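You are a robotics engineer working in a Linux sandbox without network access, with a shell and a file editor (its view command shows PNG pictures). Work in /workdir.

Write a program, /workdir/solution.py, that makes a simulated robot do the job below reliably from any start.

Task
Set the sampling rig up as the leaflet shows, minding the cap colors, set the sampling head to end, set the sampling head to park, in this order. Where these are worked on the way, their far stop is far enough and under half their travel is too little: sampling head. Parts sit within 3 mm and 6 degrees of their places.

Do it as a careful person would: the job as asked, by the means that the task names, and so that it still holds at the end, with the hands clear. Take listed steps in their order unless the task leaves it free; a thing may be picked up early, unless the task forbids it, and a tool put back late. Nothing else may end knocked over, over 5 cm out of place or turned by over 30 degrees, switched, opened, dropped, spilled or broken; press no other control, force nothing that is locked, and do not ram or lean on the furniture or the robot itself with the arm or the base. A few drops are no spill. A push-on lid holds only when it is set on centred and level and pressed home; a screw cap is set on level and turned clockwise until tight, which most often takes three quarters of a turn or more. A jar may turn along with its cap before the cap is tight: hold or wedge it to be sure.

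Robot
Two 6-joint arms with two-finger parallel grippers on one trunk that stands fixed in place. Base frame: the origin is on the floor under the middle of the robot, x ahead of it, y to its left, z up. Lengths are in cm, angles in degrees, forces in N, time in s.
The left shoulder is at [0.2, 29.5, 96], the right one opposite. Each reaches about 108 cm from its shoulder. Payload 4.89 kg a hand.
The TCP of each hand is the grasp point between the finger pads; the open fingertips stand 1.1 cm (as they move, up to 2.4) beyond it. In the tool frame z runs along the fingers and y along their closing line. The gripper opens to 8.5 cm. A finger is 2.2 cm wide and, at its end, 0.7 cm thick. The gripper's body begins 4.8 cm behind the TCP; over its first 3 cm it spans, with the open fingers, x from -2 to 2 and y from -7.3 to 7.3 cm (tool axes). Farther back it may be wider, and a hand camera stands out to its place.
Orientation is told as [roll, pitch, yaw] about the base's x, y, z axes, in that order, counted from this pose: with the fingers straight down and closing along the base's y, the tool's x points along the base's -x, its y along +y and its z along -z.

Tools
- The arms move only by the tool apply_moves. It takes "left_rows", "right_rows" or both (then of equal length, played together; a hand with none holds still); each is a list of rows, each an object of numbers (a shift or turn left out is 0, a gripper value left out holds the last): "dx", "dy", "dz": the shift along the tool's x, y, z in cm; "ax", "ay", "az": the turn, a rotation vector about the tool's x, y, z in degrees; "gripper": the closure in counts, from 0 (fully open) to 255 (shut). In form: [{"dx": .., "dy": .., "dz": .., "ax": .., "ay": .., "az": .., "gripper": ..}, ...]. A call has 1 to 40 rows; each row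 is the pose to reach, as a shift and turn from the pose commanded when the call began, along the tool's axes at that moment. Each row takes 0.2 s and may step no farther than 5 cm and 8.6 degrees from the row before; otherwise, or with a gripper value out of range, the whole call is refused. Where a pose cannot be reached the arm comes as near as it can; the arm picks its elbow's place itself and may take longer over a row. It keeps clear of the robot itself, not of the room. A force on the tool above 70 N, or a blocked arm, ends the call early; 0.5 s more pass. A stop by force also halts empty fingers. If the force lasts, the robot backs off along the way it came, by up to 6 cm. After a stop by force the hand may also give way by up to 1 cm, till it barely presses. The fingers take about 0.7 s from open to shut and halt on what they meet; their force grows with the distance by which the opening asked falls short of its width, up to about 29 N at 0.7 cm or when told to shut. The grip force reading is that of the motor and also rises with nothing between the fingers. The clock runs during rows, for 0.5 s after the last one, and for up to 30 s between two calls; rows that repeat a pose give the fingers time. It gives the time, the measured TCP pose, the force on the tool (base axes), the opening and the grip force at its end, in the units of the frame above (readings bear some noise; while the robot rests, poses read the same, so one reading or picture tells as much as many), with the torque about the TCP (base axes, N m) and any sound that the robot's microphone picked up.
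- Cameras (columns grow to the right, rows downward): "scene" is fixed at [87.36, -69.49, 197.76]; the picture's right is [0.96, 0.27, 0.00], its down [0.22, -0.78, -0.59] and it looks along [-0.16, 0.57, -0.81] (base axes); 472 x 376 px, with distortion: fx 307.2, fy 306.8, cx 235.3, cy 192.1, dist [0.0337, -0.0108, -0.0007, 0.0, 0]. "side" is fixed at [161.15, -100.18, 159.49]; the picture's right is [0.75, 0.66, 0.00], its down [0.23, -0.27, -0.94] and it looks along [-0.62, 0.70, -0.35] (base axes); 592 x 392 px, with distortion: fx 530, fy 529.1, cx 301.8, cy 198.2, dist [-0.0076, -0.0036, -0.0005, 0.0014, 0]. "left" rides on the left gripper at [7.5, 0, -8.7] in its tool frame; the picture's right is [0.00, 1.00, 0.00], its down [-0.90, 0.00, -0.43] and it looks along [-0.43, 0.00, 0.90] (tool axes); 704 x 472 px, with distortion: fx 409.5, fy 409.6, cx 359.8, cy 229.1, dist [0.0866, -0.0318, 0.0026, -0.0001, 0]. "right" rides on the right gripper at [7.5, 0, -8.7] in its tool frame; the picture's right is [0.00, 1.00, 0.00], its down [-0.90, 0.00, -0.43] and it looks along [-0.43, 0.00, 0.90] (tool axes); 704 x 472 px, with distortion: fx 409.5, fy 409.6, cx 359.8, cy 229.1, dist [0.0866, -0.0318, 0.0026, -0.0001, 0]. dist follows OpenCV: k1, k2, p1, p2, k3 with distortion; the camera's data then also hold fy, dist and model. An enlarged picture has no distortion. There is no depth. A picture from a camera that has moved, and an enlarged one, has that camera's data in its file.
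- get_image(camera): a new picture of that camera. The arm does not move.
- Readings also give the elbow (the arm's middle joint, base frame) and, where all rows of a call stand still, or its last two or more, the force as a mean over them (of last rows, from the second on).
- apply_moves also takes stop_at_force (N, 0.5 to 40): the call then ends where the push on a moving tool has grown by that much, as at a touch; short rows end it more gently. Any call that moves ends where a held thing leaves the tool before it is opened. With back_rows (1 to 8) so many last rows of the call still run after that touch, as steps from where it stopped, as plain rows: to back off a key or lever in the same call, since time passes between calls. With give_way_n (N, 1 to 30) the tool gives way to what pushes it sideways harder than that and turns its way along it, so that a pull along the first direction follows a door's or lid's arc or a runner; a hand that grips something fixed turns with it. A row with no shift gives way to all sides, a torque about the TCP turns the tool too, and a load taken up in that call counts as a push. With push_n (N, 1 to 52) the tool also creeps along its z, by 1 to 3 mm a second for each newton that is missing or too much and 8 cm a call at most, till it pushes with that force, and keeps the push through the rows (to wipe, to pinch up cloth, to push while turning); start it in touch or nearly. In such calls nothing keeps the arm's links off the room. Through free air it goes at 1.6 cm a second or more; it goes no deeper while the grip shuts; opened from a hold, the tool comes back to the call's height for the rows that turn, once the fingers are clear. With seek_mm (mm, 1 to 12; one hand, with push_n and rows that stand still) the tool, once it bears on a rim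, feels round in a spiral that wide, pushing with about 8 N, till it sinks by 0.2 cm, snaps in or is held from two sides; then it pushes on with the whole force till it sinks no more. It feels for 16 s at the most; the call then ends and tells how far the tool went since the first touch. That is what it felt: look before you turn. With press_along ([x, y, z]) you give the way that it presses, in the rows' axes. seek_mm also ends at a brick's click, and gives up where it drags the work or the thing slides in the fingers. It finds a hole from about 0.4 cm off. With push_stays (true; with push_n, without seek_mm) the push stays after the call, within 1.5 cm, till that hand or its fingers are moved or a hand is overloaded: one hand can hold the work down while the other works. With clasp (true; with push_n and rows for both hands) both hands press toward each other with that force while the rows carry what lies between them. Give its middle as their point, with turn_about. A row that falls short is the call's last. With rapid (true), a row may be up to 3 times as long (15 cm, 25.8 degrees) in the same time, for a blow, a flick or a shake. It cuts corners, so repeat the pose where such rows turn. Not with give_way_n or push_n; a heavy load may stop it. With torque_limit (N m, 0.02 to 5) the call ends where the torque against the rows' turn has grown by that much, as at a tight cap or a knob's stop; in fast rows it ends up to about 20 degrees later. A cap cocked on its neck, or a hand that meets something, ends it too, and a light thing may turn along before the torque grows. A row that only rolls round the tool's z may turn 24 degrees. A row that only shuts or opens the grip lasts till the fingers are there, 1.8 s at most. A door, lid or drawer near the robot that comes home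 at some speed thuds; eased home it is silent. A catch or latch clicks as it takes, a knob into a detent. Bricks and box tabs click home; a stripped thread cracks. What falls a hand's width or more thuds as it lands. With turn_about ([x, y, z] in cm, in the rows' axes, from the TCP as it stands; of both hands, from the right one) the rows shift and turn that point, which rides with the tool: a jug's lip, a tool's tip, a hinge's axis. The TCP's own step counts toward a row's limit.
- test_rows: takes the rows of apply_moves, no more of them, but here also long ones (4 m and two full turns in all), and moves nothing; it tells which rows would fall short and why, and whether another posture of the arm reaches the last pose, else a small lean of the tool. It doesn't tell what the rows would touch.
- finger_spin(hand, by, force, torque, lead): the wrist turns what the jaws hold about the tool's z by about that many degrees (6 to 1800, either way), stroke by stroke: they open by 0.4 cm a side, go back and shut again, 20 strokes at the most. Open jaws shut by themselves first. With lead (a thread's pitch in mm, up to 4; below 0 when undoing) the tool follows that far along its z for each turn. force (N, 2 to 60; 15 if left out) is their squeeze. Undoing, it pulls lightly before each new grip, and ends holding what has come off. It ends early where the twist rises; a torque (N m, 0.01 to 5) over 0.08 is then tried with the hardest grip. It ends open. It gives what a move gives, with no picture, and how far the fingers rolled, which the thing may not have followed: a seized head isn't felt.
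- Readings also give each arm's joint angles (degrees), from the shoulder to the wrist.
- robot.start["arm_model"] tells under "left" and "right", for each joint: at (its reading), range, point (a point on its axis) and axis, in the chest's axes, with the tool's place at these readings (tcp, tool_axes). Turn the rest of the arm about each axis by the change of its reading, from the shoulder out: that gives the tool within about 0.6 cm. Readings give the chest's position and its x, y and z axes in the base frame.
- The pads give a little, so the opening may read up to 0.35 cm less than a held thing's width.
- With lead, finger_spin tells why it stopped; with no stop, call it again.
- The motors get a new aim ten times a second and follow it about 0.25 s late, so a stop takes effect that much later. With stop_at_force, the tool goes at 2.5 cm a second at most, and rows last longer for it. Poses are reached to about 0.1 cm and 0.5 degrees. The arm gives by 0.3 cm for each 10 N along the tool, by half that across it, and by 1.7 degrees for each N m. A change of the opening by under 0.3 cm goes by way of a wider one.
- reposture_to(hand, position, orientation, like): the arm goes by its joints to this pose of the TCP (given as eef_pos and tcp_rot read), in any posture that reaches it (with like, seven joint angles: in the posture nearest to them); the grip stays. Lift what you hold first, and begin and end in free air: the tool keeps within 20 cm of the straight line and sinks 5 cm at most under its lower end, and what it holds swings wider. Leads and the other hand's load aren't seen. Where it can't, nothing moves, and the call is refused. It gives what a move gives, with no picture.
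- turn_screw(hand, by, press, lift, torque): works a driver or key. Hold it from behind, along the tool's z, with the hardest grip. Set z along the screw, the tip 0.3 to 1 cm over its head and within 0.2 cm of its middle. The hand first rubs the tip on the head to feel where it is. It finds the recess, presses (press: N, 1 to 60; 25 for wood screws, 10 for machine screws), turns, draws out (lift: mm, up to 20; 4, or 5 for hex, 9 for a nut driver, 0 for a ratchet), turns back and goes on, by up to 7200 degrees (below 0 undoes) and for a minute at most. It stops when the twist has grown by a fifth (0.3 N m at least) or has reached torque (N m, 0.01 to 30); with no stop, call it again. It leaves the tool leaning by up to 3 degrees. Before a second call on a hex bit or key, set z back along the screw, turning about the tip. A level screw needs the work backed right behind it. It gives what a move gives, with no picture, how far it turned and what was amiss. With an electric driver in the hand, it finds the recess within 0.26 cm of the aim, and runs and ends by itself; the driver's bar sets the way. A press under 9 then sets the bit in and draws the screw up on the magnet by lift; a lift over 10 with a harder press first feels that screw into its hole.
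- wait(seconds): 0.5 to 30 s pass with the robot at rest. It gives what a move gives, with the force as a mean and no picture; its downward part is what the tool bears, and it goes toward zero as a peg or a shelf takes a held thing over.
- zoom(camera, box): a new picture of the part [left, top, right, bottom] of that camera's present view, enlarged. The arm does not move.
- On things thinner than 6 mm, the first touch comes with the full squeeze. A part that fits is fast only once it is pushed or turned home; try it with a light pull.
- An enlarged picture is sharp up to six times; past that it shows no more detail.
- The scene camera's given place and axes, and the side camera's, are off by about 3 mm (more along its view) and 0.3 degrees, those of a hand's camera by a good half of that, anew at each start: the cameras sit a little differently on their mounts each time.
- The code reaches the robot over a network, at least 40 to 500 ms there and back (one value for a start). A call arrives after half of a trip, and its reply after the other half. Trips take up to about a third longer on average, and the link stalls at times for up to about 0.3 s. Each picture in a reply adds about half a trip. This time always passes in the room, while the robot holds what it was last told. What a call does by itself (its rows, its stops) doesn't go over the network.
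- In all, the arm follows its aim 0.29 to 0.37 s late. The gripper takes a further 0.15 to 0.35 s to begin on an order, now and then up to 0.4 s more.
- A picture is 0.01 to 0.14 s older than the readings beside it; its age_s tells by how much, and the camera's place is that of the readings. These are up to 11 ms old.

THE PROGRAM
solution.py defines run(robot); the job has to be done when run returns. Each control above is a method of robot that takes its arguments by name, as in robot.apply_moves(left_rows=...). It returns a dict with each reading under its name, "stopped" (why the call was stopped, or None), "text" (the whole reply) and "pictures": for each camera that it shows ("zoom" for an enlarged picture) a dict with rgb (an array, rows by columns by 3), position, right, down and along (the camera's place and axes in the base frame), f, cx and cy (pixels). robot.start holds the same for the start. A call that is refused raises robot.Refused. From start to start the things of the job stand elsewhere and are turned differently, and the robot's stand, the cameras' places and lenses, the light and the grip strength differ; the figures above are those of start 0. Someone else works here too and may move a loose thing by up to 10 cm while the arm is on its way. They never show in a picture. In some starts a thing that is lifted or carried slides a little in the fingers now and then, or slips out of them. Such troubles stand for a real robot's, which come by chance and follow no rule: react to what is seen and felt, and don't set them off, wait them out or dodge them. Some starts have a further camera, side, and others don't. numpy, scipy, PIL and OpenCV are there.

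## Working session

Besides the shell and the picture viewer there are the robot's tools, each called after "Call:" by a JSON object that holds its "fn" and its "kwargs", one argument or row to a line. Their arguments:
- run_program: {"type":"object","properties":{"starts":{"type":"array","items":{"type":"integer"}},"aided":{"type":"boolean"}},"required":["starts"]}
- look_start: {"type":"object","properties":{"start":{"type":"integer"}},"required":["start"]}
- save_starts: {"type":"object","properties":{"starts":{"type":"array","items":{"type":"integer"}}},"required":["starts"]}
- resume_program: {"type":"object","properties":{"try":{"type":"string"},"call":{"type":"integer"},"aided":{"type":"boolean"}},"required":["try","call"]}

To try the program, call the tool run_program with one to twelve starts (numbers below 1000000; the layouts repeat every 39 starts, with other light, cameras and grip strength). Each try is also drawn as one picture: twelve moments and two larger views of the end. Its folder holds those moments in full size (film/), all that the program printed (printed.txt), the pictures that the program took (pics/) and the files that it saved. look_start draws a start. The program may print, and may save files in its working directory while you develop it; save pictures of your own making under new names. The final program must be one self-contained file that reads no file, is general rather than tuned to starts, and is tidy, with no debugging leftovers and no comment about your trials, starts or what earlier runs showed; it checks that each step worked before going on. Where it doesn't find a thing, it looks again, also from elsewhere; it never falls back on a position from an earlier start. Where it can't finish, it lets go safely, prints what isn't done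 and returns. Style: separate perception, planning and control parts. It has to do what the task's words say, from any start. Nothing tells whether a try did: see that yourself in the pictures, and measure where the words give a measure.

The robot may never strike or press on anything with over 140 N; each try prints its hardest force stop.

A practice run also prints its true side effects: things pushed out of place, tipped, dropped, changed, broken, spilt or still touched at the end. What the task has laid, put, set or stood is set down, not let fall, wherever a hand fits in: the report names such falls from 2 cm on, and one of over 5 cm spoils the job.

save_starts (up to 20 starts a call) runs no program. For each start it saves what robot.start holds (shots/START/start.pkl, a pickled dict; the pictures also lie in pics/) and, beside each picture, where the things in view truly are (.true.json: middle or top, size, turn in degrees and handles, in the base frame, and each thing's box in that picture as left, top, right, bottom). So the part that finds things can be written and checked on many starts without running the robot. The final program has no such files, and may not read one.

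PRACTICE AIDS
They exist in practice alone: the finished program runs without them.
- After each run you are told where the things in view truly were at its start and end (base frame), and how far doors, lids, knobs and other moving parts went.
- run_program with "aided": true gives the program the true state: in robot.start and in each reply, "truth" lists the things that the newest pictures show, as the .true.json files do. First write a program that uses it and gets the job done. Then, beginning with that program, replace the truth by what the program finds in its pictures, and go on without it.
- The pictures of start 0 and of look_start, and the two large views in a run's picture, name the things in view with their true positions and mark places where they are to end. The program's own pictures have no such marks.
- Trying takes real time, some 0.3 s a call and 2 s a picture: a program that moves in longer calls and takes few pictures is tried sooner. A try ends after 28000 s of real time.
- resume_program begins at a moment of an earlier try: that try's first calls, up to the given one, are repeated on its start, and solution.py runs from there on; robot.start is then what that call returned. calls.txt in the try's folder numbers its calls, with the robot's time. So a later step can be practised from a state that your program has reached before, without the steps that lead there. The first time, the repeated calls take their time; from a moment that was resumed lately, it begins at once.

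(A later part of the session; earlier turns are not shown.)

```bash
cd /workdir; ls; ls src dev; wc -l src/*.py; cat dev/build.py; cat dev/spy.py
```

```text
data
dev
pics
runs
shots
solution.py
src
start0
v
dev:
__pycache__
build.py
collect.py
data.py
fitstage.py
gt.py
label.py
lg.py
lib0.py
old_solution.py
ov.py
p1.py
p2.py
pack.py
plot.py
prep.py
rect.py
show.py
spy.py
t1.py
t2.py
t3.py
t4.py
t5.py
t6.py
t7.py
t8.py
t9.py
tilted.py
train.py
x1.py
x2.py
xlib.py

src:
__pycache__
a_geometry.py
b_shapes.py
c_views.py
d_rig.py
e_parts.py
f_routes.py
g_moves.py
h_arm.py
i_scout.py
j_handler.py
k_job.py
z_weights.py
   169 src/a_geometry.py
   209 src/b_shapes.py
   136 src/c_views.py
   225 src/d_rig.py
   252 src/e_parts.py
   178 src/f_routes.py
   365 src/g_moves.py
   176 src/h_arm.py
   229 src/i_scout.py
   136 src/j_handler.py
    93 src/k_job.py
   616 src/z_weights.py
  2784 total
import sys,glob,os
def build(files,out='/workdir/solution.py'):
    parts=[]
    for f in files:
        lines=[l for l in open(f).read().split('\n') if '# build: drop' not in l]
        parts.append('\n'.join(lines).strip('\n'))
    open(out,'w').write('\n\n\n'.join(parts)+'\n')
if __name__=='__main__':
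    extra=sys.argv[1:]
    build(sorted(glob.glob('/workdir/src/[a-z]_*.py'))+extra)
from k_job import *  # build: drop
import os, pickle, time, traceback
LIMIT, began = globals().get('LIMIT', 1500), time.time()
_run = run
np.set_printoptions(precision=2, suppress=True, linewidth=200)


def run(robot):
    log, notes, state = [], [], dict(job=None, t=0, n=0)

    def say(*a):
        notes.append(f"[{state['n']} {state['t']:.0f}s] " + " ".join(str(x) for x in a))
        open("notes.txt", "a").write(notes[-1] + "\n")

    class Spy:
        Refused, start = robot.Refused, robot.start

        def __getattr__(self, name):
            def call(**kw):
                if time.time() - began > LIMIT or os.path.exists("/workdir/STOP"):
                    raise RuntimeError("out of practice time")
                r = getattr(robot, name)(**kw)
                state["n"] += 1
                state["t"] = r.get("t", state["t"])
                state["truth"] = r.get("truth", [])
                job = state["job"]
                cell = job.cell
                if name in ("zoom", "get_image"):
                    pic = dict(list(r["pictures"].values())[0])
                    rgb = pic.pop("rgb")
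                    pic["png"] = cv2.imencode(".png", rgb, [cv2.IMWRITE_PNG_COMPRESSION, 1])[1]
                    w, arm = cell.world, cell.arms[kw["camera"]]
                    import sys
                    f, names = sys._getframe(), []
                    while f:
                        names.append(f.f_code.co_name)
                        f = f.f_back
                    tag = next((n for n in names[2:] if n not in ("picture",)), "")
                    log.append(dict(n=state["n"], tag=tag, side=arm.side, pic=pic, truth=r.get("truth", []), gap=arm.gap, tool=arm.T, mount=arm.mount_error,
                                    world=w and (w.stage, w.board, w.travel, [(p.kind.name, p.T, p.seat) for p in w.parts]),
                                    load=cell.load and (cell.load[0].kind.name, cell.load[1])))
                else:
                    side = "left" if "left_rows" in kw else "right" if "right_rows" in kw else cell.arm.side
                    log.append(dict(n=state["n"], tag=name, side=side, opts={k: v for k, v in kw.items() if "rows" not in k}, rows=len(kw.get(side + "_rows", [])),
                                    reply={k: v for k, v in r.items() if k not in ("pictures",) and not k.startswith(OTHER[side])}))
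                    if r["stopped"] and not kw.get("stop_at_force"):
                        say("STOPPED", r["stopped"])
                return r
            return call

    def true_of(part, T=None):
        words = {"rinse vial": "rinse", "cream cup": "cream", "orange cup": "orange", "block": "five-well", "syringe": "syringe"}
        word = words.get(part.kind.name, part.kind.name.split()[0] + "-capped scr")
        T = part.T if T is None else T
        middle = apply(T, part.kind.middle)
        c = [t for t in state.get("truth", []) if word in t["name"]]
        if not c:
            return ""
        t = min(c, key=lambda t: np.linalg.norm(middle - t["centre"]))
        return f"err {middle - t['centre']} tilt {angle_between(T[:3, 2], UP):.1f}/{t['tilt']}"

    Spy.say, Spy.true_of = staticmethod(say), staticmethod(true_of)

    def wrap_(cls, name, after):
        f = getattr(cls, name)

        def g(self, *a, **k):
            try:
                r = f(self, *a, **k)
            except Trouble as e:
                if not isinstance(e, NoWay) or name != "go":
                    say(name, "raised", e)
                raise
            text = after(self, r, *a)
            if text is not None:
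                say(name, text)
            return r
        setattr(cls, name, g)

    def tl(T):
        return round(angle_between(T[:3, 2], -UP))
    init = Job.__init__

    def init2(self, r):
        init(self, r)
        state["job"] = self
    Job.__init__ = init2
    wrap_(Scout, "calibrate", lambda s, r, *a: f"{s.world.stage[:3, 3]} {azimuth_of(s.world.stage[:3, 0]):.2f} {s.cell.usable}")
    wrap_(Scout, "find_head", lambda s, r: f"{s.world.travel:.2f}")
    wrap_(Scout, "search", lambda s, r, v, *a: f"{len(v)} views, missing {s.missing()}")
    wrap_(Scout, "lose", lambda s, r, p: f"{p.kind.name} {p.middle} {true_of(p)}")
    wrap_(Scout, "study", lambda s, r, p: None if r else f"{p.kind.name} {r} {true_of(p)}")
    wrap_(Scout, "confirm", lambda s, r, p: f"{p.kind.name} {r} {true_of(p)}")
    wrap_(Scout, "look_in_hand", lambda s, r: f"gap {s.cell.arm.gap} {true_of(s.cell.load[0], s.cell.arm.T @ s.cell.load[1])}")
    wrap_(Scout, "inspect", lambda s, r, ps: "; ".join(f"{p.kind.name} {p.seat} {true_of(p)}" for p in ps))
    wrap_(Planner, "first_move", lambda s, m, p, *a: f"{p.kind.name} " + (f"{m.side} tilts {tl(m.pick)}/{tl(m.place)} to {m.seat.name} cost {m.cost:.1f} open {m.opening:.1f}" if m else "none"))
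    wrap_(Planner, "clearing_move", lambda s, m, p, *a: f"{m and m.part.kind.name}")
    wrap_(Planner, "slide", lambda s, m, *a: f"{m and (m[0], tl(m[1]), m[2:])}")
    wrap_(Handler, "close_in", lambda s, r, T, *a: f"gap {s.cell.arm.gap} off {s.cell.arm.T[:3, 3] - T[:3, 3]} F {s.cell.arm.force}")
    wrap_(Handler, "lower", lambda s, r, seat, T: f"{r} off {s.cell.arm.T[:3, 3] - T[:3, 3]} F {s.cell.arm.force} {s.cell.arm.stopped}")
    for name in ("put_down", "hover", "pick_up", "slide_to", "recover"):
        wrap_(Handler, name, lambda *a: None)
    try:
        _run(Spy())
    except Exception:
        traceback.print_exc()
        notes.append(traceback.format_exc())
    pickle.dump(log, open("log.pkl", "wb"))
    open("notes.txt", "w").write("\n".join(notes) + "\n")
    print(state["n"], "calls", sum("pic" in e for e in log), "pictures", round(time.process_time()), "s cpu", round(time.time() - began), "s real")
```

```bash
cd /workdir; cat src/a_geometry.py src/b_shapes.py
```

```text
import base64
import itertools
import lzma
from dataclasses import dataclass, field
from functools import cache, cached_property, reduce

import cv2
import numpy as np
from scipy import ndimage
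from scipy.spatial.transform import Rotation, Slerp

# =====================================================================================
# Geometry (cm, degrees; a pose is a 4 x 4 matrix)
# =====================================================================================

UP = np.array([0.0, 0.0, 1.0])
TOOL_DOWN = np.diag([-1.0, 1.0, -1.0])
OTHER = {"left": "right", "right": "left"}


def unit(v):
    v = np.asarray(v, float)
    return v / np.maximum(np.linalg.norm(v, axis=-1, keepdims=True), 1e-12)


def dot(a, b):
    return np.einsum("...i,...i", a, b)


def turn(rotvec):
    return Rotation.from_rotvec(np.array(rotvec, float), degrees=True).as_matrix()


def turn_of(R):
    return Rotation.from_matrix(np.array(R, float)).as_rotvec(degrees=True)


def heading(azimuth):
    a = np.radians(azimuth)
    return np.stack([np.cos(a), np.sin(a), 0 * a], axis=-1)


def azimuth_of(v):
    return np.degrees(np.arctan2(v[..., 1], v[..., 0]))


def angle_between(a, b):
    return np.degrees(np.arccos(np.clip(dot(unit(a), unit(b)), -1, 1)))


def pose(p=(0, 0, 0), R=None):
    p, R = np.asarray(p, float), np.eye(3) if R is None else np.asarray(R, float)
    T = np.zeros(np.broadcast_shapes(p.shape[:-1], R.shape[:-2]) + (4, 4))
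    T[..., :3, :3], T[..., :3, 3], T[..., 3, 3] = R, p, 1.0
    return T


def inverse(T):
    Rt = np.swapaxes(T[..., :3, :3], -1, -2)
    return pose(-(Rt @ T[..., :3, 3:])[..., 0], Rt)


def apply(T, points):
    """Points (n, 3) or one point, carried by a pose or by each of many poses."""
    points = np.asarray(points, float)
    if points.ndim == 1:
        return T[..., :3, :3] @ points + T[..., :3, 3]
    return points @ np.swapaxes(T[..., :3, :3], -1, -2) + T[..., None, :3, 3]


def shifted(T, by):
    return pose(T[..., :3, 3] + by, T[..., :3, :3])


def nudged(T, step):
    """The pose shifted by step[:3] and turned by step[3:], both in its own axes."""
    return T @ pose(step[:3], turn(step[3:]))


def frame_along(p, z, x_hint=(1.0, 0.0, 0.0)):
    z = unit(z)
    y = np.cross(z, x_hint)
    y = unit(y if np.linalg.norm(y) > 1e-3 else np.cross(z, [0.0, 1.0, 0.0]))
    return pose(p, np.stack([np.cross(y, z), y, z], axis=-1))


def signed_angle(a, b, axis):
    return np.degrees(np.arctan2(dot(np.cross(a, b), axis), dot(a, b) - dot(a, axis) * dot(b, axis)))


def wrap(angle, middle=0.0):
    return (angle - middle + 180.0) % 360.0 - 180.0 + middle


class Kinematics:
    """Closed-form kinematics of one arm, in the elbow and wrist posture that it starts in."""

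    def __init__(self, start, side):
        model = start["arm_model"][side]
        joints = [i for i, (low, high) in enumerate(model["range"]) if high > low]
        chest = pose(start["chest position"], np.array(start["chest axes"], float).T)
        points = apply(chest, np.array(model["point"], float)[joints])
        axes = unit(np.array(model["axis"], float)[joints] @ chest[:3, :3].T)
        tool = chest @ pose(model["tcp"], np.array(model["tool_axes"], float).T)
        self.joints = joints
        self.at = np.array(model["at"], float)[joints]
        self.range = np.array(model["range"], float)[joints]
        self.base = np.array([points[0, 0], points[0, 1], points[1, 2]])
        self.hand = dot(tool[:3, 3] - points[4], tool[:3, 2])
        wrist = tool[:3, 3] - self.hand * tool[:3, 2]
        across = np.cross(UP, unit(np.cross(axes[1], UP)))
        across *= np.sign(dot(np.cross(across, UP), wrist - self.base))
        self.offset = dot(wrist - self.base, across)
        self.link_offsets = dot(points[1:4] - self.base, across)
        flat = points[1:4] - np.outer(self.link_offsets, across)
        self.upper, self.fore = np.linalg.norm(np.diff(flat, axis=0), axis=1)
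        stub = np.cross(tool[:3, 2], across)
        self.stub = dot(wrist - flat[2], unit(stub))
        self.signs = np.sign([axes[0, 2], *dot(axes[1:4], across), dot(axes[4], stub), dot(axes[5], tool[:3, 2])])
        self.zero = self._solve(tool)[0]

    def _solve(self, T):
        z = T[..., :3, 2]
        wrist = T[..., :3, 3] - self.hand * z
        d = wrist - self.base
        pan = azimuth_of(d) - np.degrees(np.arcsin(np.clip(self.offset / np.hypot(d[..., 0], d[..., 1]), -1, 1)))
        out, across = heading(pan), heading(pan + 90)
        stub = unit(np.cross(z, across))
        knuckle = wrist - self.stub * stub
        r, h = dot(knuckle - self.base, out), knuckle[..., 2] - self.base[2]
        span = np.hypot(r, h)
        bend = np.arccos(np.clip((span**2 - self.upper**2 - self.fore**2) / (2 * self.upper * self.fore), -1, 1))
        lift = np.arctan2(r, h) - np.arctan2(self.fore * np.sin(bend), self.upper + self.fore * np.cos(bend))
        pitch = signed_angle(UP, stub, across) - np.degrees(lift + bend)
        raw = np.stack([pan, np.degrees(lift), np.degrees(bend), pitch,
                        signed_angle(across, z, stub), signed_angle(stub, T[..., :3, 0], z)], axis=-1)
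        elbow = self.base + self.upper * (np.sin(lift)[..., None] * out + np.cos(lift)[..., None] * UP)
        forearm_end = knuckle - (self.offset - self.link_offsets[2]) * across
        chain = np.stack([self.base + self.link_offsets[0] * across, elbow + self.link_offsets[0] * across,
                          elbow + self.link_offsets[2] * across, forearm_end, knuckle, wrist,
                          T[..., :3, 3] - 14.0 * z], axis=-2)
        return raw, chain, np.minimum(self.upper + self.fore - span - 0.7, np.hypot(d[..., 0], d[..., 1]) - 24)

    def solve(self, T):
        """Joint angles, points along the links, and the room left to the arm's limits (< 0: out of reach)."""
        raw, chain, spare = self._solve(T)
        q = wrap(self.at + self.signs * (raw - self.zero), self.range.mean(axis=1))
        to_limit = np.minimum(q - self.range[:, 0], self.range[:, 1] - q)
        to_limit[..., 2] = self.range[2, 1] - q[..., 2]
        to_singular = 90 - np.abs(np.abs(raw[..., 4]) - 90)
        room = np.minimum(spare, np.minimum(to_limit.min(axis=-1) - 4, to_singular - 17) / 4)
        return q, chain, room

    def forward(self, q):
        pan, lift, bend, pitch, swing, roll = np.moveaxis(self.zero + self.signs * (np.asarray(q) - self.at), -1, 0)
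        out, across = heading(pan), heading(pan + 90)

        def slope(angle):
            return np.sin(np.radians(angle))[..., None] * out + np.cos(np.radians(angle))[..., None] * UP

        def swung(v, axis, angle):
            return np.cos(np.radians(angle))[..., None] * v + np.sin(np.radians(angle))[..., None] * np.cross(axis, v)

        stub = slope(lift + bend + pitch)
        z = swung(across, stub, swing)
        x = swung(stub, z, roll)
        p = (self.base + self.offset * across + self.upper * slope(lift) + self.fore * slope(lift + bend)
             + self.stub * stub + self.hand * z)
        return pose(p, np.stack([x, np.cross(z, x), z], axis=-1))
from a_geometry import *  # build: drop

# =====================================================================================
# Shapes of the hand, the rig and the parts
# =====================================================================================


@dataclass
class Solid:
    """A box or an upright cylinder, with its half sizes, about the origin of pose T."""
    name: str
    T: np.ndarray
    half: np.ndarray
    round: bool = False

    def carried(self, T, name=None):
        return Solid(name or self.name, T @ self.T, self.half, self.round)

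    def distance(self, points):
        """How far points are from the surface (< 0 inside)."""
        x, y, z = np.tensordot(self.T[:3, :3].T, points - self.T[:3, 3], (1, -1))
        if self.round:
            over = np.sqrt(x * x + y * y) - self.half[0], np.abs(z) - self.half[2]
        else:
            over = np.abs(x) - self.half[0], np.abs(y) - self.half[1], np.abs(z) - self.half[2]
        return np.sqrt(sum(np.maximum(d, 0) ** 2 for d in over)) + np.minimum(reduce(np.maximum, over), 0)

    def entry(self, eye, rays):
        """How far each ray from the eye goes before it enters the solid; infinity where it misses."""
        start, rays = (eye - self.T[:3, 3]) @ self.T[:3, :3], rays @ self.T[:3, :3] + 1e-12
        near, far = (-start - np.sign(rays) * self.half) / rays, (-start + np.sign(rays) * self.half) / rays
        enter, leave = near.max(axis=-1), far.min(axis=-1)
        if self.round:
            a, b = dot(rays[..., :2], rays[..., :2]), rays[..., :2] @ start[:2]
            square = b * b - a * (start[:2] @ start[:2] - self.half[0] ** 2)
            root = np.sqrt(np.maximum(square, 0))
            enter = np.where(square > 0, np.maximum(near[..., 2], (-b - root) / a), np.inf)
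            leave = np.minimum(far[..., 2], (-b + root) / a)
        return np.where((enter < leave) & (leave > 0), enter, np.inf)

    def corners(self):
        """Points whose convex hull is the solid."""
        if self.round:
            return apply(self.T, np.vstack([circle(self.half[0], z) for z in (-self.half[2], self.half[2])]))
        return apply(self.T, np.array(list(itertools.product(*zip(-self.half, self.half)))))


def circle(radius, z, centre=(0.0, 0.0), count=32):
    return heading(np.arange(count) * 360.0 / count) * radius + [centre[0], centre[1], z]


def box(name, x, y, z):
    spans = np.array([x, y, z], float)
    return Solid(name, pose(spans.mean(axis=1)), np.ptp(spans, axis=1) / 2)


def cylinder(name, radius, z, centre=(0.0, 0.0)):
    return Solid(name, pose([*centre, np.mean(z)]), np.array([radius, radius, np.ptp(z) / 2]), True)


# --- The hand, in tool axes ---

FULL_GAP, PAD_HALF = 8.5, 1.1
CAMERA_MOUNT = pose([7.5, 0.0, -8.73], turn([0, -25.45, 0]) @ turn([0, 0, 90]))


def fingertip(gap):
    """How far the fingertips stand beyond the TCP at this opening."""
    return np.sqrt(5.75**2 - (gap / 2 - 0.57) ** 2) - 3.3


def beads(start, end, radius, spacing):
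    count = int(np.ceil(np.linalg.norm(np.subtract(end, start)) / spacing)) + 1
    return np.column_stack([np.linspace(start, end, count), np.full(count, radius)])


def lattice(x, y, z, radius=0.0):
    return np.array([(*p, radius) for p in itertools.product(x, y, z)])


def finger_balls(gap):
    """Both fingers with their links, as rows of x, y, z, radius."""
    h, tip = gap / 2, fingertip(gap)
    crank = np.radians(46 * (1 - gap / FULL_GAP))
    knuckle = (3.06 + 3.15 * np.cos(crank) + 0.61 * np.sin(crank), -8.35 + 3.15 * np.sin(crank) - 0.61 * np.cos(crank))
    one = np.vstack(
        [lattice(np.linspace(-PAD_HALF, PAD_HALF, 5), [h, h + 0.72], tip - np.array([0, 0.6, 1.2, 2.0, 2.9, 3.75])),
         lattice([-0.8, 0, 0.8], [h + 1.4], tip - np.array([0.6, 1.3, 2.1, 2.9, 3.6])),
         lattice([-0.8, 0, 0.8], [h + 0.9, h + 1.8], [tip - 4.4], 0.65)]
        + [beads((x, h + 2.75, tip - 5.0), (x, *knuckle), 0.68, 0.9) for x in (-0.5, 0.5)]
        + [beads((x, h + 0.9, tip - 5.2), (x, 1.3, -7.7), 0.65, 1.0) for x in (-1.35, 1.35)])
    return np.vstack([one, one * [1, -1, 1, 1]])


def pad_balls(gap):
    return lattice(np.linspace(-PAD_HALF, PAD_HALF, 3), [-gap / 2, gap / 2], fingertip(gap) - np.array([0, 0.9, 1.8, 2.8]))


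HAND_BODY = np.vstack([
    beads((0, -0.8, -6.7), (0, 0.8, -6.7), 2.0, 0.8), beads((0, -2.6, -8.5), (0, 2.6, -8.5), 2.0, 1.3),
    np.column_stack([circle(3.0, -10.7, count=12), np.full(12, 0.9)]), beads((0, 0, -12.3), (0, 0, -19), 4.0, 2.3),
    lattice([-4.9, -3.7], [-1.0, 1.0], [-8.9, -10.3, -11.7], 0.9),
    beads((3.7, 0, -12.5), (7, 0, -11), 0.8, 1.2), lattice([8.15], [-0.5, 0.5], [-10.1], 2.2)])
LINK_RADII = (7.0, 6.5, 5.8, 5.5, 5.5, 4.5)


def link_balls(chain):
    """Balls along the arm's links, for the chains of Kinematics.solve."""
    out = []
    for k, (radius, count) in enumerate(zip(LINK_RADII, (8, 3, 9, 4, 4, 3))):
        share = np.linspace(0.15 if k == 0 else 0, 1.3 if k in (3, 4) else 1, count)[:, None]
        centres = chain[..., k, None, :] * (1 - share) + chain[..., k + 1, None, :] * share
        out.append(np.concatenate([centres, np.full(centres.shape[:-1] + (1,), radius)], axis=-1))
    return np.concatenate(out, axis=-2)


ROBOT_SOLIDS = [cylinder("robot", 4, (70, 150), (-3, 0)), box("robot", (-12, 8), (-14, 14), (148, 170)),
                box("robot", (-12, 17), (-54, 54), (60, 81))]

# --- The stage: origin in the middle of the plate's top, x toward the gantry, y toward PARK ---

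BENCH_HEIGHT, PLATE_HEIGHT = 90.7, 1.4
BLOCK_SEAT = (-4.0, -11.8)
CUP_SEATS = {"wash": (-4.0, 5.0), "waste": (-4.0, 0.2)}
LABELS = {"park": (3.5, 16.2), "end": (3.5, -16.2)}
RING_RADIUS, RING_HEIGHT, STOP_HEIGHT = 2.05, 0.92, 0.88
RINGS = [cylinder("ring", RING_RADIUS, (0, RING_HEIGHT), seat) for seat in CUP_SEATS.values()]
STOPS = [solid.carried(pose([*BLOCK_SEAT, 0], turn([0, 0, half_turn])))
         for half_turn in (0, 180)
         for solid in (box("stop", (2.07, 2.75), (5.2, 6.8), (0, STOP_HEIGHT)),
                       box("stop", (2.07, 2.75), (-6.8, -5.2), (0, STOP_HEIGHT)),
                       box("stop", (-1.2, 1.2), (7.57, 8.25), (0, STOP_HEIGHT)))]
LABEL_HALF = (1.0, 2.5)
PLATE = box("plate", (-10, 10), (-23, 23), (-PLATE_HEIGHT, 0))
GANTRY = [box("gantry", (6.6, 9.1), (-22.5, 22.5), (13.6, 16.2))] + [
    solid for s in (-1, 1) for solid in (box("gantry", (7, 9.1), (20.4 * s, 22.6 * s), (0, 16.2)),
                                         box("gantry", (5.2, 10), (19.8 * s, 23 * s), (0, 0.7)))]

# --- The head: origin in the middle of its top, axes as the stage's ---

HEAD_PARK, HEAD_TRAVEL, HEAD_HEIGHT = 16.2, 32.4, 16.05
HEAD_BODY = box("head", (-5.45, 5.0), (-4.7, 4.7), (-3.0, 0))
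KNOB = cylinder("knob", 1.0, (1.35, 3.65), (8.0, 0))
HEAD_SOLIDS = [HEAD_BODY, box("head", (5.0, 10.5), (-2.9, 2.9), (-2.6, 0.6)), KNOB]
POCKETS = ((1.25, 2.8), (1.25, -2.8))
POCKET_DEPTH = 2.45
SYRINGE_HOLE = (-4.0, 0.0)

# --- The parts board: origin under its middle on the bench, y toward the stage ---

BOARD = box("board", (-10, 10), (-11.5, 11.5), (0, 0.6))
SLEEVE = cylinder("sleeve", 1.1, (0.6, 10.6), (6.6, -8.8))
BOARD_RACKS = [box("rack", (-3.05, 0), (-6.6, 10.8), (0.6, 1.9)), box("rack", (4.45, 8.7), (1.25, 10.7), (0.6, 1.9)),
               cylinder("rack", 1.95, (0.6, 1.2), (6.6, -2.4)), cylinder("rack", 1.95, (0.6, 1.2), (-6.6, -8.9))]
BENCH = box("bench", (-15, 90), (-40, 125), (-30, 0))
APPARATUS = [box("apparatus", (22, 90), (5, 125), (0, 14)), box("apparatus", (27, 90), (55, 125), (0, 120))]
PLUG = box("plug", (12.8, 15), (-15, -10.5), (0, 0.65))

# --- The leaflet: origin in the middle of its foot, x up the page, y to its left, z out of it ---

LEAFLET_BY_BOARD = pose([-6.8, 83.2, 0], turn([0, -60, 0]))
LEAFLET_SOLIDS = [box("leaflet", (0, 30.6), (-21.2, 21.2), (-0.6, 0)),
                  box("leaflet", (0, 26), (-21.2, 21.2), (-12, 0))]


# --- The parts: origin in the middle of the foot, z up ---


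@dataclass
class Kind:
    """grip_heights: where the pads may end, best first.

    sections: the part's convex pieces and its openings (flat discs), each named by its class in the label maps.
    """
    name: str
    height: float
    width: float
    grip_heights: tuple
    sections: list

    @property
    def middle(self):
        return self.height / 2 * UP


CAP_COLOURS = ("red", "yellow", "green", "blue", "white")
WELL_PITCH, WELL_DEPTH = 2.9, 2.0
WELLS = [(0.0, WELL_PITCH * k) for k in (2, 1, 0, -1, -2)]
HUB_HEIGHT = 9.8
KINDS = {kind.name: kind for kind in (
    [Kind(f"{colour} vial", 4.7, 1.5, (2.45, 3.0, 1.4),
          [cylinder(f"{colour} cap", 0.74, (3.6, 4.7)), cylinder("vial body", 0.72, (0.04, 3.6))])
     for colour in CAP_COLOURS]
    + [Kind(f"{colour} cup", 4.2, 3.2, (1.5, 2.3, 0.7),
            [cylinder(f"{colour} cup", 1.6, (0.08, 4.2)), cylinder("mouth", 1.29, (4.2, 4.21))])
       for colour in ("cream", "orange")]
    + [Kind("rinse vial", 6.2, 2.8, (3.1, 4.1, 1.8),
            [cylinder("black cap", 1.38, (4.9, 6.2)), cylinder("rinse body", 1.36, (0.05, 4.9))]),
       Kind("block", 2.6, 4.0, (0.6, 1.1, 1.6),
            [box("block", (-2, 2), (-7.5, 7.5), (0, 2.6))] + [cylinder("well", 0.9, (2.6, 2.61), well) for well in WELLS]),
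       Kind("syringe", 12.7, 2.2, (10.15,),
            [cylinder("hub", 1.1, (HUB_HEIGHT, 11.4)), cylinder("plunger", 0.58, (12.4, 12.7)),
             cylinder("barrel", 0.5, (3.9, HUB_HEIGHT)), cylinder("needle", 0.1, (0, 3.9))])])}
UNSURVEYED = Kind("whatever stands on and around the board", 0, 0, (), [
    box("parts", (-15, 20), (-24, 14), (0, 7)), box("parts", (-15, -9), (14, 45), (0, 6.5)), cylinder("parts", 1.2, (0, 14), (6.6, -8.8))])
KNOB_KIND, KNOB_FOOT = Kind("knob", 2.3, 2.2, (0.2, 0.8), []), pose([8.0, 0, 1.35])
CLASSES = (["nothing"] + [f"{colour} cap" for colour in CAP_COLOURS]
           + ["vial body", "black cap", "rinse body", "cream cup", "orange cup", "mouth", "block", "well",
              "hub", "plunger", "barrel", "needle", "plug"])
```

```bash
cd /workdir; cat src/c_views.py src/d_rig.py
```

```text
from b_shapes import *  # build: drop

# =====================================================================================
# Perception: pictures, and fitting solids to their outlines
# =====================================================================================


class View:
    """An undistorted picture with the pose of its camera (x right, y down, z along)."""

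    def __init__(self, picture, camera, gap=FULL_GAP):
        self.camera = camera
        self.f, self.centre = float(picture["f"]), np.array([picture["cx"], picture["cy"]], float) - 0.5
        self.rgb = np.ascontiguousarray(picture["rgb"])
        if np.any(picture.get("dist", 0)):
            def matrix(fx, fy):
                return np.array([[fx, 0, self.centre[0]], [0, fy, self.centre[1]], [0, 0, 1]])
            dist, lens = np.array(picture["dist"], float), matrix(self.f, picture.get("fy", self.f))
            self.f *= max(1.0, 1.0 + dist[0] + dist[1])
            maps = cv2.initUndistortRectifyMap(lens, dist, None, matrix(self.f, self.f), self.rgb.shape[1::-1], cv2.CV_32FC1)
            self.rgb = cv2.remap(self.rgb, *maps, cv2.INTER_CUBIC, borderMode=cv2.BORDER_REPLICATE)
        axes = np.stack([picture["right"], picture["down"], picture["along"]], axis=1)
        self.reported = pose(picture["position"], Rotation.from_matrix(axes).as_matrix())
        self.T = self.reported
        self.size = np.array(self.rgb.shape[1::-1])
        self.gap = gap

    @property
    def eye(self):
        return self.T[:3, 3]

    def project(self, points, T=None):
        T = self.T if T is None else T
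        local = (np.asarray(points, float) - T[:3, 3]) @ T[:3, :3]
        return self.centre + self.f * local[..., :2] / np.maximum(local[..., 2:], 0.5)

    def rays(self, uv):
        xy = (np.asarray(uv, float) - self.centre) / self.f
        return unit(np.concatenate([xy, np.ones_like(xy[..., :1])], axis=-1) @ self.T[:3, :3].T)

    def scale_at(self, point):
        """Pixels to the cm."""
        return self.f / max(dot(point - self.eye, self.T[:3, 2]), 0.5)

    def inside(self, uv, margin=2):
        return np.all((uv >= margin) & (uv <= self.size - 1 - margin), axis=-1)

    @cached_property
    def fingers(self):
        """The pixels that the hand's own fingers cover."""
        mask = np.zeros(self.rgb.shape[:2], np.uint8)
        balls = finger_balls(self.gap)
        balls = balls[balls[:, 2] > -6.5]
        surface = (balls[:, None, :3] + balls[:, None, 3:] * np.vstack([np.eye(3), -np.eye(3)])).reshape(2, -1, 3)
        for finger in self.project(apply(self.reported @ inverse(CAMERA_MOUNT), surface)):
            cv2.fillConvexPoly(mask, cv2.convexHull(np.round(finger).astype(np.int32)), 1)
        return mask > 0

    def rectified(self, T, x, y):
        """The picture laid on the plane z = 0 of pose T, on the grid x (rows) by y (columns), and where it is seen."""
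        grid = np.stack(np.broadcast_arrays(x[:, None], y[None, :], 0.0), axis=-1)
        uv = self.project(grid @ T[:3, :3].T + T[:3, 3]).astype(np.float32)
        return cv2.remap(self.rgb, uv[..., 0], uv[..., 1], cv2.INTER_LINEAR), self.inside(uv)


def sample(image, uv):
    uv = np.asarray(uv, float)
    return ndimage.map_coordinates(image, [uv[..., 1], uv[..., 0]], order=1, mode="nearest")


def pick(image, uv):
    column, row = np.moveaxis(np.clip(np.round(uv), 0, np.array(image.shape[1::-1]) - 1).astype(int), -1, 0)
    return image[row, column]


def outline(view, corners, T, spacing=2.5):
    """Points (in the solid's own axes) along the outline of a convex solid, and their outward normals in the picture."""
    uv = view.project(apply(T, corners))
    order = cv2.convexHull(uv.astype(np.float32), clockwise=False, returnPoints=False)[:, 0]
    order = np.append(order, order[0])
    steps = np.diff(uv[order], axis=0)
    run = np.concatenate([[0.0], np.cumsum(np.linalg.norm(steps, axis=1))])
    at = (np.arange(np.clip(int(run[-1] / spacing), 8, 160)) + 0.5)
    at *= run[-1] / len(at)
    side = np.clip(np.searchsorted(run, at) - 1, 0, len(steps) - 1)
    share = ((at - run[side]) / np.maximum(np.diff(run)[side], 1e-9))[:, None]
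    points = corners[order[side]] * (1 - share) + corners[order[side + 1]] * share
    return points, unit(steps[side][:, ::-1] * [1, -1])


def find_edges(image, uv, normals, reach):
    """Where the image falls most steeply going outward: the offset (pixels) and the height of that step."""
    along = np.arange(-np.ceil(reach) - 2, np.ceil(reach) + 2.1, 0.5)
    profile = sample(image, uv[:, None] + along[:, None] * normals[:, None])
    fall = -ndimage.gaussian_filter1d(profile, 1.6, axis=1, order=1)
    nearness = np.exp(-0.5 * (along / (1.5 * reach)) ** 2)
    best = 4 + np.argmax((fall * nearness)[:, 4:-4], axis=1)
    rows = np.arange(len(uv))
    before, peak, after = (fall[rows, best + k] for k in (-1, 0, 1))
    fraction = np.clip(0.5 * (before - after) / np.minimum(before - 2 * peak + after, -1e-9), -1, 1)
    return along[best] + 0.5 * fraction, profile[rows, best - 4] - profile[rows, best + 4]


@dataclass
class Marks:
    """Outline points of a solid, with the lines in one picture on which they were found."""
    view: View
    points: np.ndarray
    normals: np.ndarray
    found: np.ndarray
    sought: int

    def misfit(self, T, camera=None):
        return dot(self.view.project(apply(T, self.points), camera) - self.found, self.normals)


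def mark_edges(view, image, points, normals, T, reach, least_step):
    uv = view.project(apply(T, points))
    offset, step = find_edges(image, uv, normals, reach)
    seen = view.inside(uv, reach + 2)
    keep = seen & (step > least_step)
    return Marks(view, points[keep], normals[keep], (uv + offset[:, None] * normals)[keep], int(seen.sum()))


def robust_solve(misfit, count, prior, width=1.0):
    """Least squares that sets outliers aside. prior(x) gives further residuals that are always believed."""
    x = np.zeros(count)
    for _ in range(6):
        r, p = misfit(x), prior(x)
        columns = [x + 1e-3 * e for e in np.eye(count)]
        J = np.stack([misfit(c) - r for c in columns], axis=1) / 1e-3
        P = np.stack([prior(c) - p for c in columns], axis=1) / 1e-3
        w = 1 / (1 + (r / width) ** 2)
        information = J.T @ (w[:, None] * J) + P.T @ P + 1e-6 * np.eye(count)
        x = x - np.linalg.solve(information, J.T @ (w * r) + P.T @ p)
    return x, information
from c_views import *  # build: drop

# =====================================================================================
# Perception: the stage, its head, the parts board and the leaflet
# =====================================================================================

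MAP_STEP = 0.25
MAP_X, MAP_Y = np.arange(10, 115, MAP_STEP), np.arange(-95, 115, MAP_STEP)


def tints(rgb):
    """How red, green and blue each pixel is, whatever its brightness."""
    r, g, b = np.moveaxis(rgb.astype(np.float32), -1, 0)
    total = r + g + b + 30
    return (r - np.maximum(g, b)) / total, (g - np.maximum(r, b)) / total, (b - r) / total


def on_map(layer, points):
    return sample(layer, (points[..., 1::-1] - [MAP_Y[0], MAP_X[0]]) / MAP_STEP)


def map_peaks(layer, count, apart, least):
    peaks = np.argwhere((layer == ndimage.maximum_filter(layer, int(apart / MAP_STEP))) & (layer > least))
    peaks = peaks[np.argsort(-layer[tuple(peaks.T)])[:count]]
    return np.column_stack([MAP_X[peaks[:, 0]], MAP_Y[peaks[:, 1]], np.zeros(len(peaks))])


def level_step(T, step):
    """The pose shifted by step[:3] and turned about the vertical by step[3]."""
    return nudged(T, [*step[:3], 0, 0, step[3]])


def stage_features():
    """The corners of each dark thing on the white plate. The stops are bevelled toward the block."""
    labels = [np.array([(x + a * LABEL_HALF[0], y + b * LABEL_HALF[1], 0) for a in (-1, 1) for b in (-1, 1)])
              for x, y in LABELS.values()]
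    stops = []
    for stop in STOPS:
        corners = stop.corners()
        thin = int(np.argmin(stop.half[:2]))
        outward = np.eye(3)[thin] * np.sign(stop.T[thin, 3] - BLOCK_SEAT[thin])
        bevelled = (dot(corners - stop.T[:3, 3], outward) < 0) & (corners[:, 2] > 0.1)
        stops.append(np.vstack([corners[~bevelled], corners[bevelled] + 0.25 * outward, corners[bevelled] - 0.25 * UP]))
    return labels + [ring.corners() for ring in RINGS] + stops


def stage_maps(views):
    """Plan views of the bench: the best evidence from any picture for red, green, dark marks and bare white."""
    maps = np.zeros((4, len(MAP_X), len(MAP_Y)), np.float32)
    for view in views:
        plan, seen = view.rectified(pose((BENCH_HEIGHT + PLATE_HEIGHT) * UP), MAP_X, MAP_Y)
        red, green, blue = tints(cv2.GaussianBlur(plan, (0, 0), 2.0))
        light = plan.min(axis=-1).astype(np.float32)
        ground = cv2.morphologyEx(light, cv2.MORPH_CLOSE, np.ones((9, 9)))
        white = np.clip(ground / np.percentile(light[seen], 97) * 3 - 1.2, 0, 1) if seen.any() else 0 * light
        dark = 1 - light / (ground + 1)
        bare = white * np.clip(1 - 5 * cv2.blur(dark, (5, 5)), 0, 1) * np.clip(2 - np.abs(blue) / 0.06, 0, 1)
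        maps = np.maximum(maps, seen * np.clip([red / 0.2, green / 0.08, 1.6 * dark * white, bare], 0, 1.5))
    return maps


def find_stage(views):
    """The stage's pose, guessed from its labels, rings and stops and then fitted; None if it is not seen."""
    red, green, dark, bare = stage_maps(views)
    marks = np.vstack([circle(1.85, 0, seat, 12) for seat in CUP_SEATS.values()] + [[s.T[:3, 3]] * 3 for s in STOPS])
    blank = np.vstack([lattice([-0.2, 6.5], np.arange(-20, 21, 4.0), [0]), lattice([-4], [-16, -12, -8, 10, 14, 18], [0])])
    turns = turn(np.arange(0, 360, 1.0)[:, None] * UP)
    guesses = []
    for label, layer in (("end", red), ("park", green)):
        for spot in map_peaks(cv2.GaussianBlur(layer, (0, 0), 3.0), 40, 3.0, 0.3):
            T = pose(spot - turns @ [*LABELS[label], 0] + (BENCH_HEIGHT + PLATE_HEIGHT) * UP, turns)
            score = 2 * on_map(dark, apply(T, marks)).mean(axis=-1) + 2 * on_map(bare, apply(T, blank[:, :3])).mean(axis=-1)
            for name, tint in (("end", red), ("park", green)):
                spots = apply(T, np.array([[*LABELS[name], 0]]) + np.outer([-1.6, 0, 1.6, -4.5, 4.5], [0, 1, 0]))
                values = np.minimum(on_map(tint, spots), 1)
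                score += values[:, :3].mean(axis=-1) - 0.5 * values[:, 3:].mean(axis=-1)
            guesses.append((score.max(), T[np.argmax(score)]))
    fits = [fit_stage(views, T, (1.0, 0.6, 0.35)) for _, T in sorted(guesses, key=lambda g: -g[0])[:3]]
    best = max(fits, key=lambda fit: fit.features, default=None)
    return best.T if best and best.features >= 6 else None


@dataclass
class StageFit:
    T: np.ndarray
    features: int
    mounts: dict


def fit_stage(views, T, reaches, mounts=None):
    """Fits the stage to the edges of its features. With mounts, the hand cameras' mounting errors are fitted too."""
    features, sides = stage_features(), list(mounts or {})
    images = [-view.rgb.min(axis=-1).astype(np.float32) / np.percentile(view.rgb, 90) for view in views]
    errors = np.array([mounts[side] for side in sides]).reshape(-1, 6)

    def cameras(change):
        offsets = {side: nudged(np.eye(4), error) for side, error in zip(sides, errors + change.reshape(-1, 6))}
        return {id(view): view.reported @ offsets[view.camera] if view.camera in offsets else view.T for view in views}

    def misfit(x):
        moved, placed = level_step(T, x), cameras(x[5:])
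        return np.concatenate([m.misfit(moved, placed[id(m.view)]) for m in marks]) + x[4]

    def prior(x):
        height = T[2, 3] + x[2] - BENCH_HEIGHT - PLATE_HEIGHT
        return np.concatenate([x[:5] * [0.5, 0.5, 0.5, 0.5, 10], [5 * height], 20 * (errors.ravel() + x[5:])])

    for reach in reaches:
        marks = []
        for view, image in zip(views, images):
            for corners in features:
                if view.inside(view.project(apply(T, corners)), 6).all():
                    pixels = max(2.0, reach * view.scale_at(apply(T, corners[0])))
                    found = mark_edges(view, image, *outline(view, corners, T, 3.0), T, pixels, 0.2)
                    if len(found.points) > 0.6 * found.sought:
                        marks.append(found)
        if not marks:
            return StageFit(T, 0, mounts)
        x, _ = robust_solve(misfit, 5 + errors.size, prior, max(0.7, 2 * reach))
        placed = cameras(x[5:])
        for view in views:
            view.T = placed[id(view)]
        T, errors = level_step(T, x), errors + x[5:].reshape(-1, 6)
    matched = sum(np.sum(np.abs(m.misfit(T)) < 1.0) > 0.6 * m.sought for m in marks)
    return StageFit(T, int(matched), dict(zip(sides, errors)))


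def find_board(views, stage):
    """The pose of the blue parts board; None if it is not seen."""
    total, count = np.zeros((2, len(MAP_X), len(MAP_Y)), np.float32)
    for view in views:
        plan, seen = view.rectified(pose((BENCH_HEIGHT + 0.6) * UP), MAP_X, MAP_Y)
        total += seen * np.clip(tints(plan)[2] / 0.1, -1, 1)
        count += seen
    blue = cv2.GaussianBlur(total / np.maximum(count, 1), (0, 0), 2.0)
    rim = [outline_of_box(BOARD.half[:2] + grow) for grow in (-1.0, 1.0)]
    guesses = []
    for spot in map_peaks(cv2.blur(blue, (72, 72)), 6, 12.0, 0.1):
        shifts = lattice(*[np.arange(-6, 6.1, 0.5)] * 2, [BENCH_HEIGHT])[:, :3]
        T = pose(spot + shifts[:, None], turn(np.arange(0, 180, 2.0)[:, None] * UP)).reshape(-1, 4, 4)
        score = on_map(blue, apply(T, rim[0])).mean(axis=-1) - on_map(blue, apply(T, rim[1])).mean(axis=-1)
        guesses.append((score.max(), T[np.argmax(score)]))
    score, T = max(guesses, key=lambda g: g[0], default=(0, None))
    if score < 0.7:
        return None
    if apply(inverse(T), stage[:3, 3])[1] < 0:
        T = level_step(T, [0, 0, 0, 180])
    return fit_board(views, shifted(T, (stage[2, 3] - PLATE_HEIGHT - T[2, 3]) * UP), (0.9, 0.5, 0.3))


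def outline_of_box(half, count=8):
    along = np.linspace(-0.9, 0.9, count)
    return np.array([(*(np.array(p) * half), 0) for s in (-1, 1) for t in along for p in ((s, t), (t, s))])


def fit_board(views, T, reaches):
    images = [tints(view.rgb)[2] for view in views]
    for reach in reaches:
        marks = [mark_edges(view, image, *outline(view, BOARD.corners(), T, 4.0), T,
                            max(2.0, reach * view.scale_at(T[:3, 3])), 0.12) for view, image in zip(views, images)]
        x, _ = robust_solve(lambda x: np.concatenate([m.misfit(level_step(T, [*x[:2], 0, x[2]])) for m in marks]),
                            3, lambda x: x)
        T = level_step(T, [*x[:2], 0, x[2]])
    return T


def fit_head(views, stage):
    """How far the head is from PARK, by its red knob; None if the knob is not seen."""
    images = [np.clip(tints(view.rgb)[0] / 0.25, 0, 1) for view in views]

    def head(travel):
        return stage @ pose([0, HEAD_PARK, HEAD_HEIGHT]) @ pose(np.multiply.outer(travel, [0, -1, 0]))

    travels = np.arange(-1, HEAD_TRAVEL + 1, 0.1)
    probes = apply(head(travels), circle(0.7, 3.2, KNOB.T[:2, 3], 8))
    redness = sum((sample(image, view.project(probes)) * view.inside(view.project(probes))).mean(axis=1)
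                  for view, image in zip(views, images))
    travel = travels[np.argmax(ndimage.gaussian_filter1d(redness, 3))]
    for reach in (0.5, 0.25):
        marks = [mark_edges(view, image, *outline(view, KNOB.corners(), head(travel)), head(travel),
                            reach * view.scale_at(head(travel)[:3, 3]), 0.4) for view, image in zip(views, images)]
        if sum(len(m.points) for m in marks) < max(0.5 * sum(m.sought for m in marks), 20):
            return None
        travel += robust_solve(lambda x: np.concatenate([m.misfit(head(travel + x[0])) + x[1] for m in marks]),
                               2, lambda x: x)[0][0]
    return travel


@dataclass
class Panel:
    """A leaflet panel in which a row of red arrows leads coloured things to their places, PARK side first.

    pitch: from one arrow to the next (down, right); rise: from an arrowhead up to its thing's colour.
    """
    middle: tuple
    pitch: tuple
    rise: float
    colours: dict


VIAL_PANEL = Panel((19.0, -5.0, 0.0), (0.21, 1.17), 2.7, {
    "red": (0.09, -0.05, -0.04), "yellow": (0.07, 0.02, -0.09), "green": (-0.04, 0.05, -0.01),
    "blue": (-0.05, -0.03, 0.08), "white": (0.0, 0.0, 0.0)})
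CUP_PANEL = Panel((19.0, -14.5, 0.0), (0.36, 2.12), 1.8, {"cream": (0.04, 0.02, -0.06), "orange": (0.2, -0.04, -0.16)})


def read_panel(view, leaflet, panel):
    """The colours of a panel's things from left to right; None if they cannot be made out."""
    step, names = 0.04, list(panel.colours)
    page, _ = view.rectified(leaflet, panel.middle[0] - np.arange(-7, 6, step), panel.middle[1] - np.arange(-7, 7, step))
    page = page / np.percentile(page.reshape(-1, 3), 85, axis=0).astype(np.float32)
    red = cv2.GaussianBlur(page[..., 0] - 3 * page[..., 1] + 2 * page[..., 1:].min(axis=-1), (0, 0), 0.12 / step)
    red -= cv2.blur(red, (int(1.1 / step), 1))
    matches = []
    for size, slant in itertools.product(np.arange(0.82, 1.19, 0.03), (-0.06, 0, 0.06)):
        offsets = np.outer(np.arange(len(names)), np.add(panel.pitch, [slant, 0])) * size / step
        arrows = np.min([np.roll(red, -np.round(offset).astype(int), axis=(0, 1)) for offset in offsets], axis=0)
        first = np.unravel_index(np.argmax(arrows), arrows.shape)
        matches.append((arrows.max(), first + offsets - [size * panel.rise / step, 0]))
    strength, things = max(matches, key=lambda match: match[0])
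    ink = cv2.blur(page * np.maximum(1 - page.min(axis=-1, keepdims=True), 0) ** 3, (int(0.4 / step),) * 2)
    shades = pick(ink, things[:, ::-1])
    shades = shades / (shades.sum(axis=1, keepdims=True) + 1e-9) - 1 / 3
    likest = np.linalg.norm(shades[:, None] - np.array(list(panel.colours.values())), axis=-1).argmin(axis=1)
    return [names[k] for k in likest] if strength > 0.1 and len(set(likest)) == len(names) else None
```

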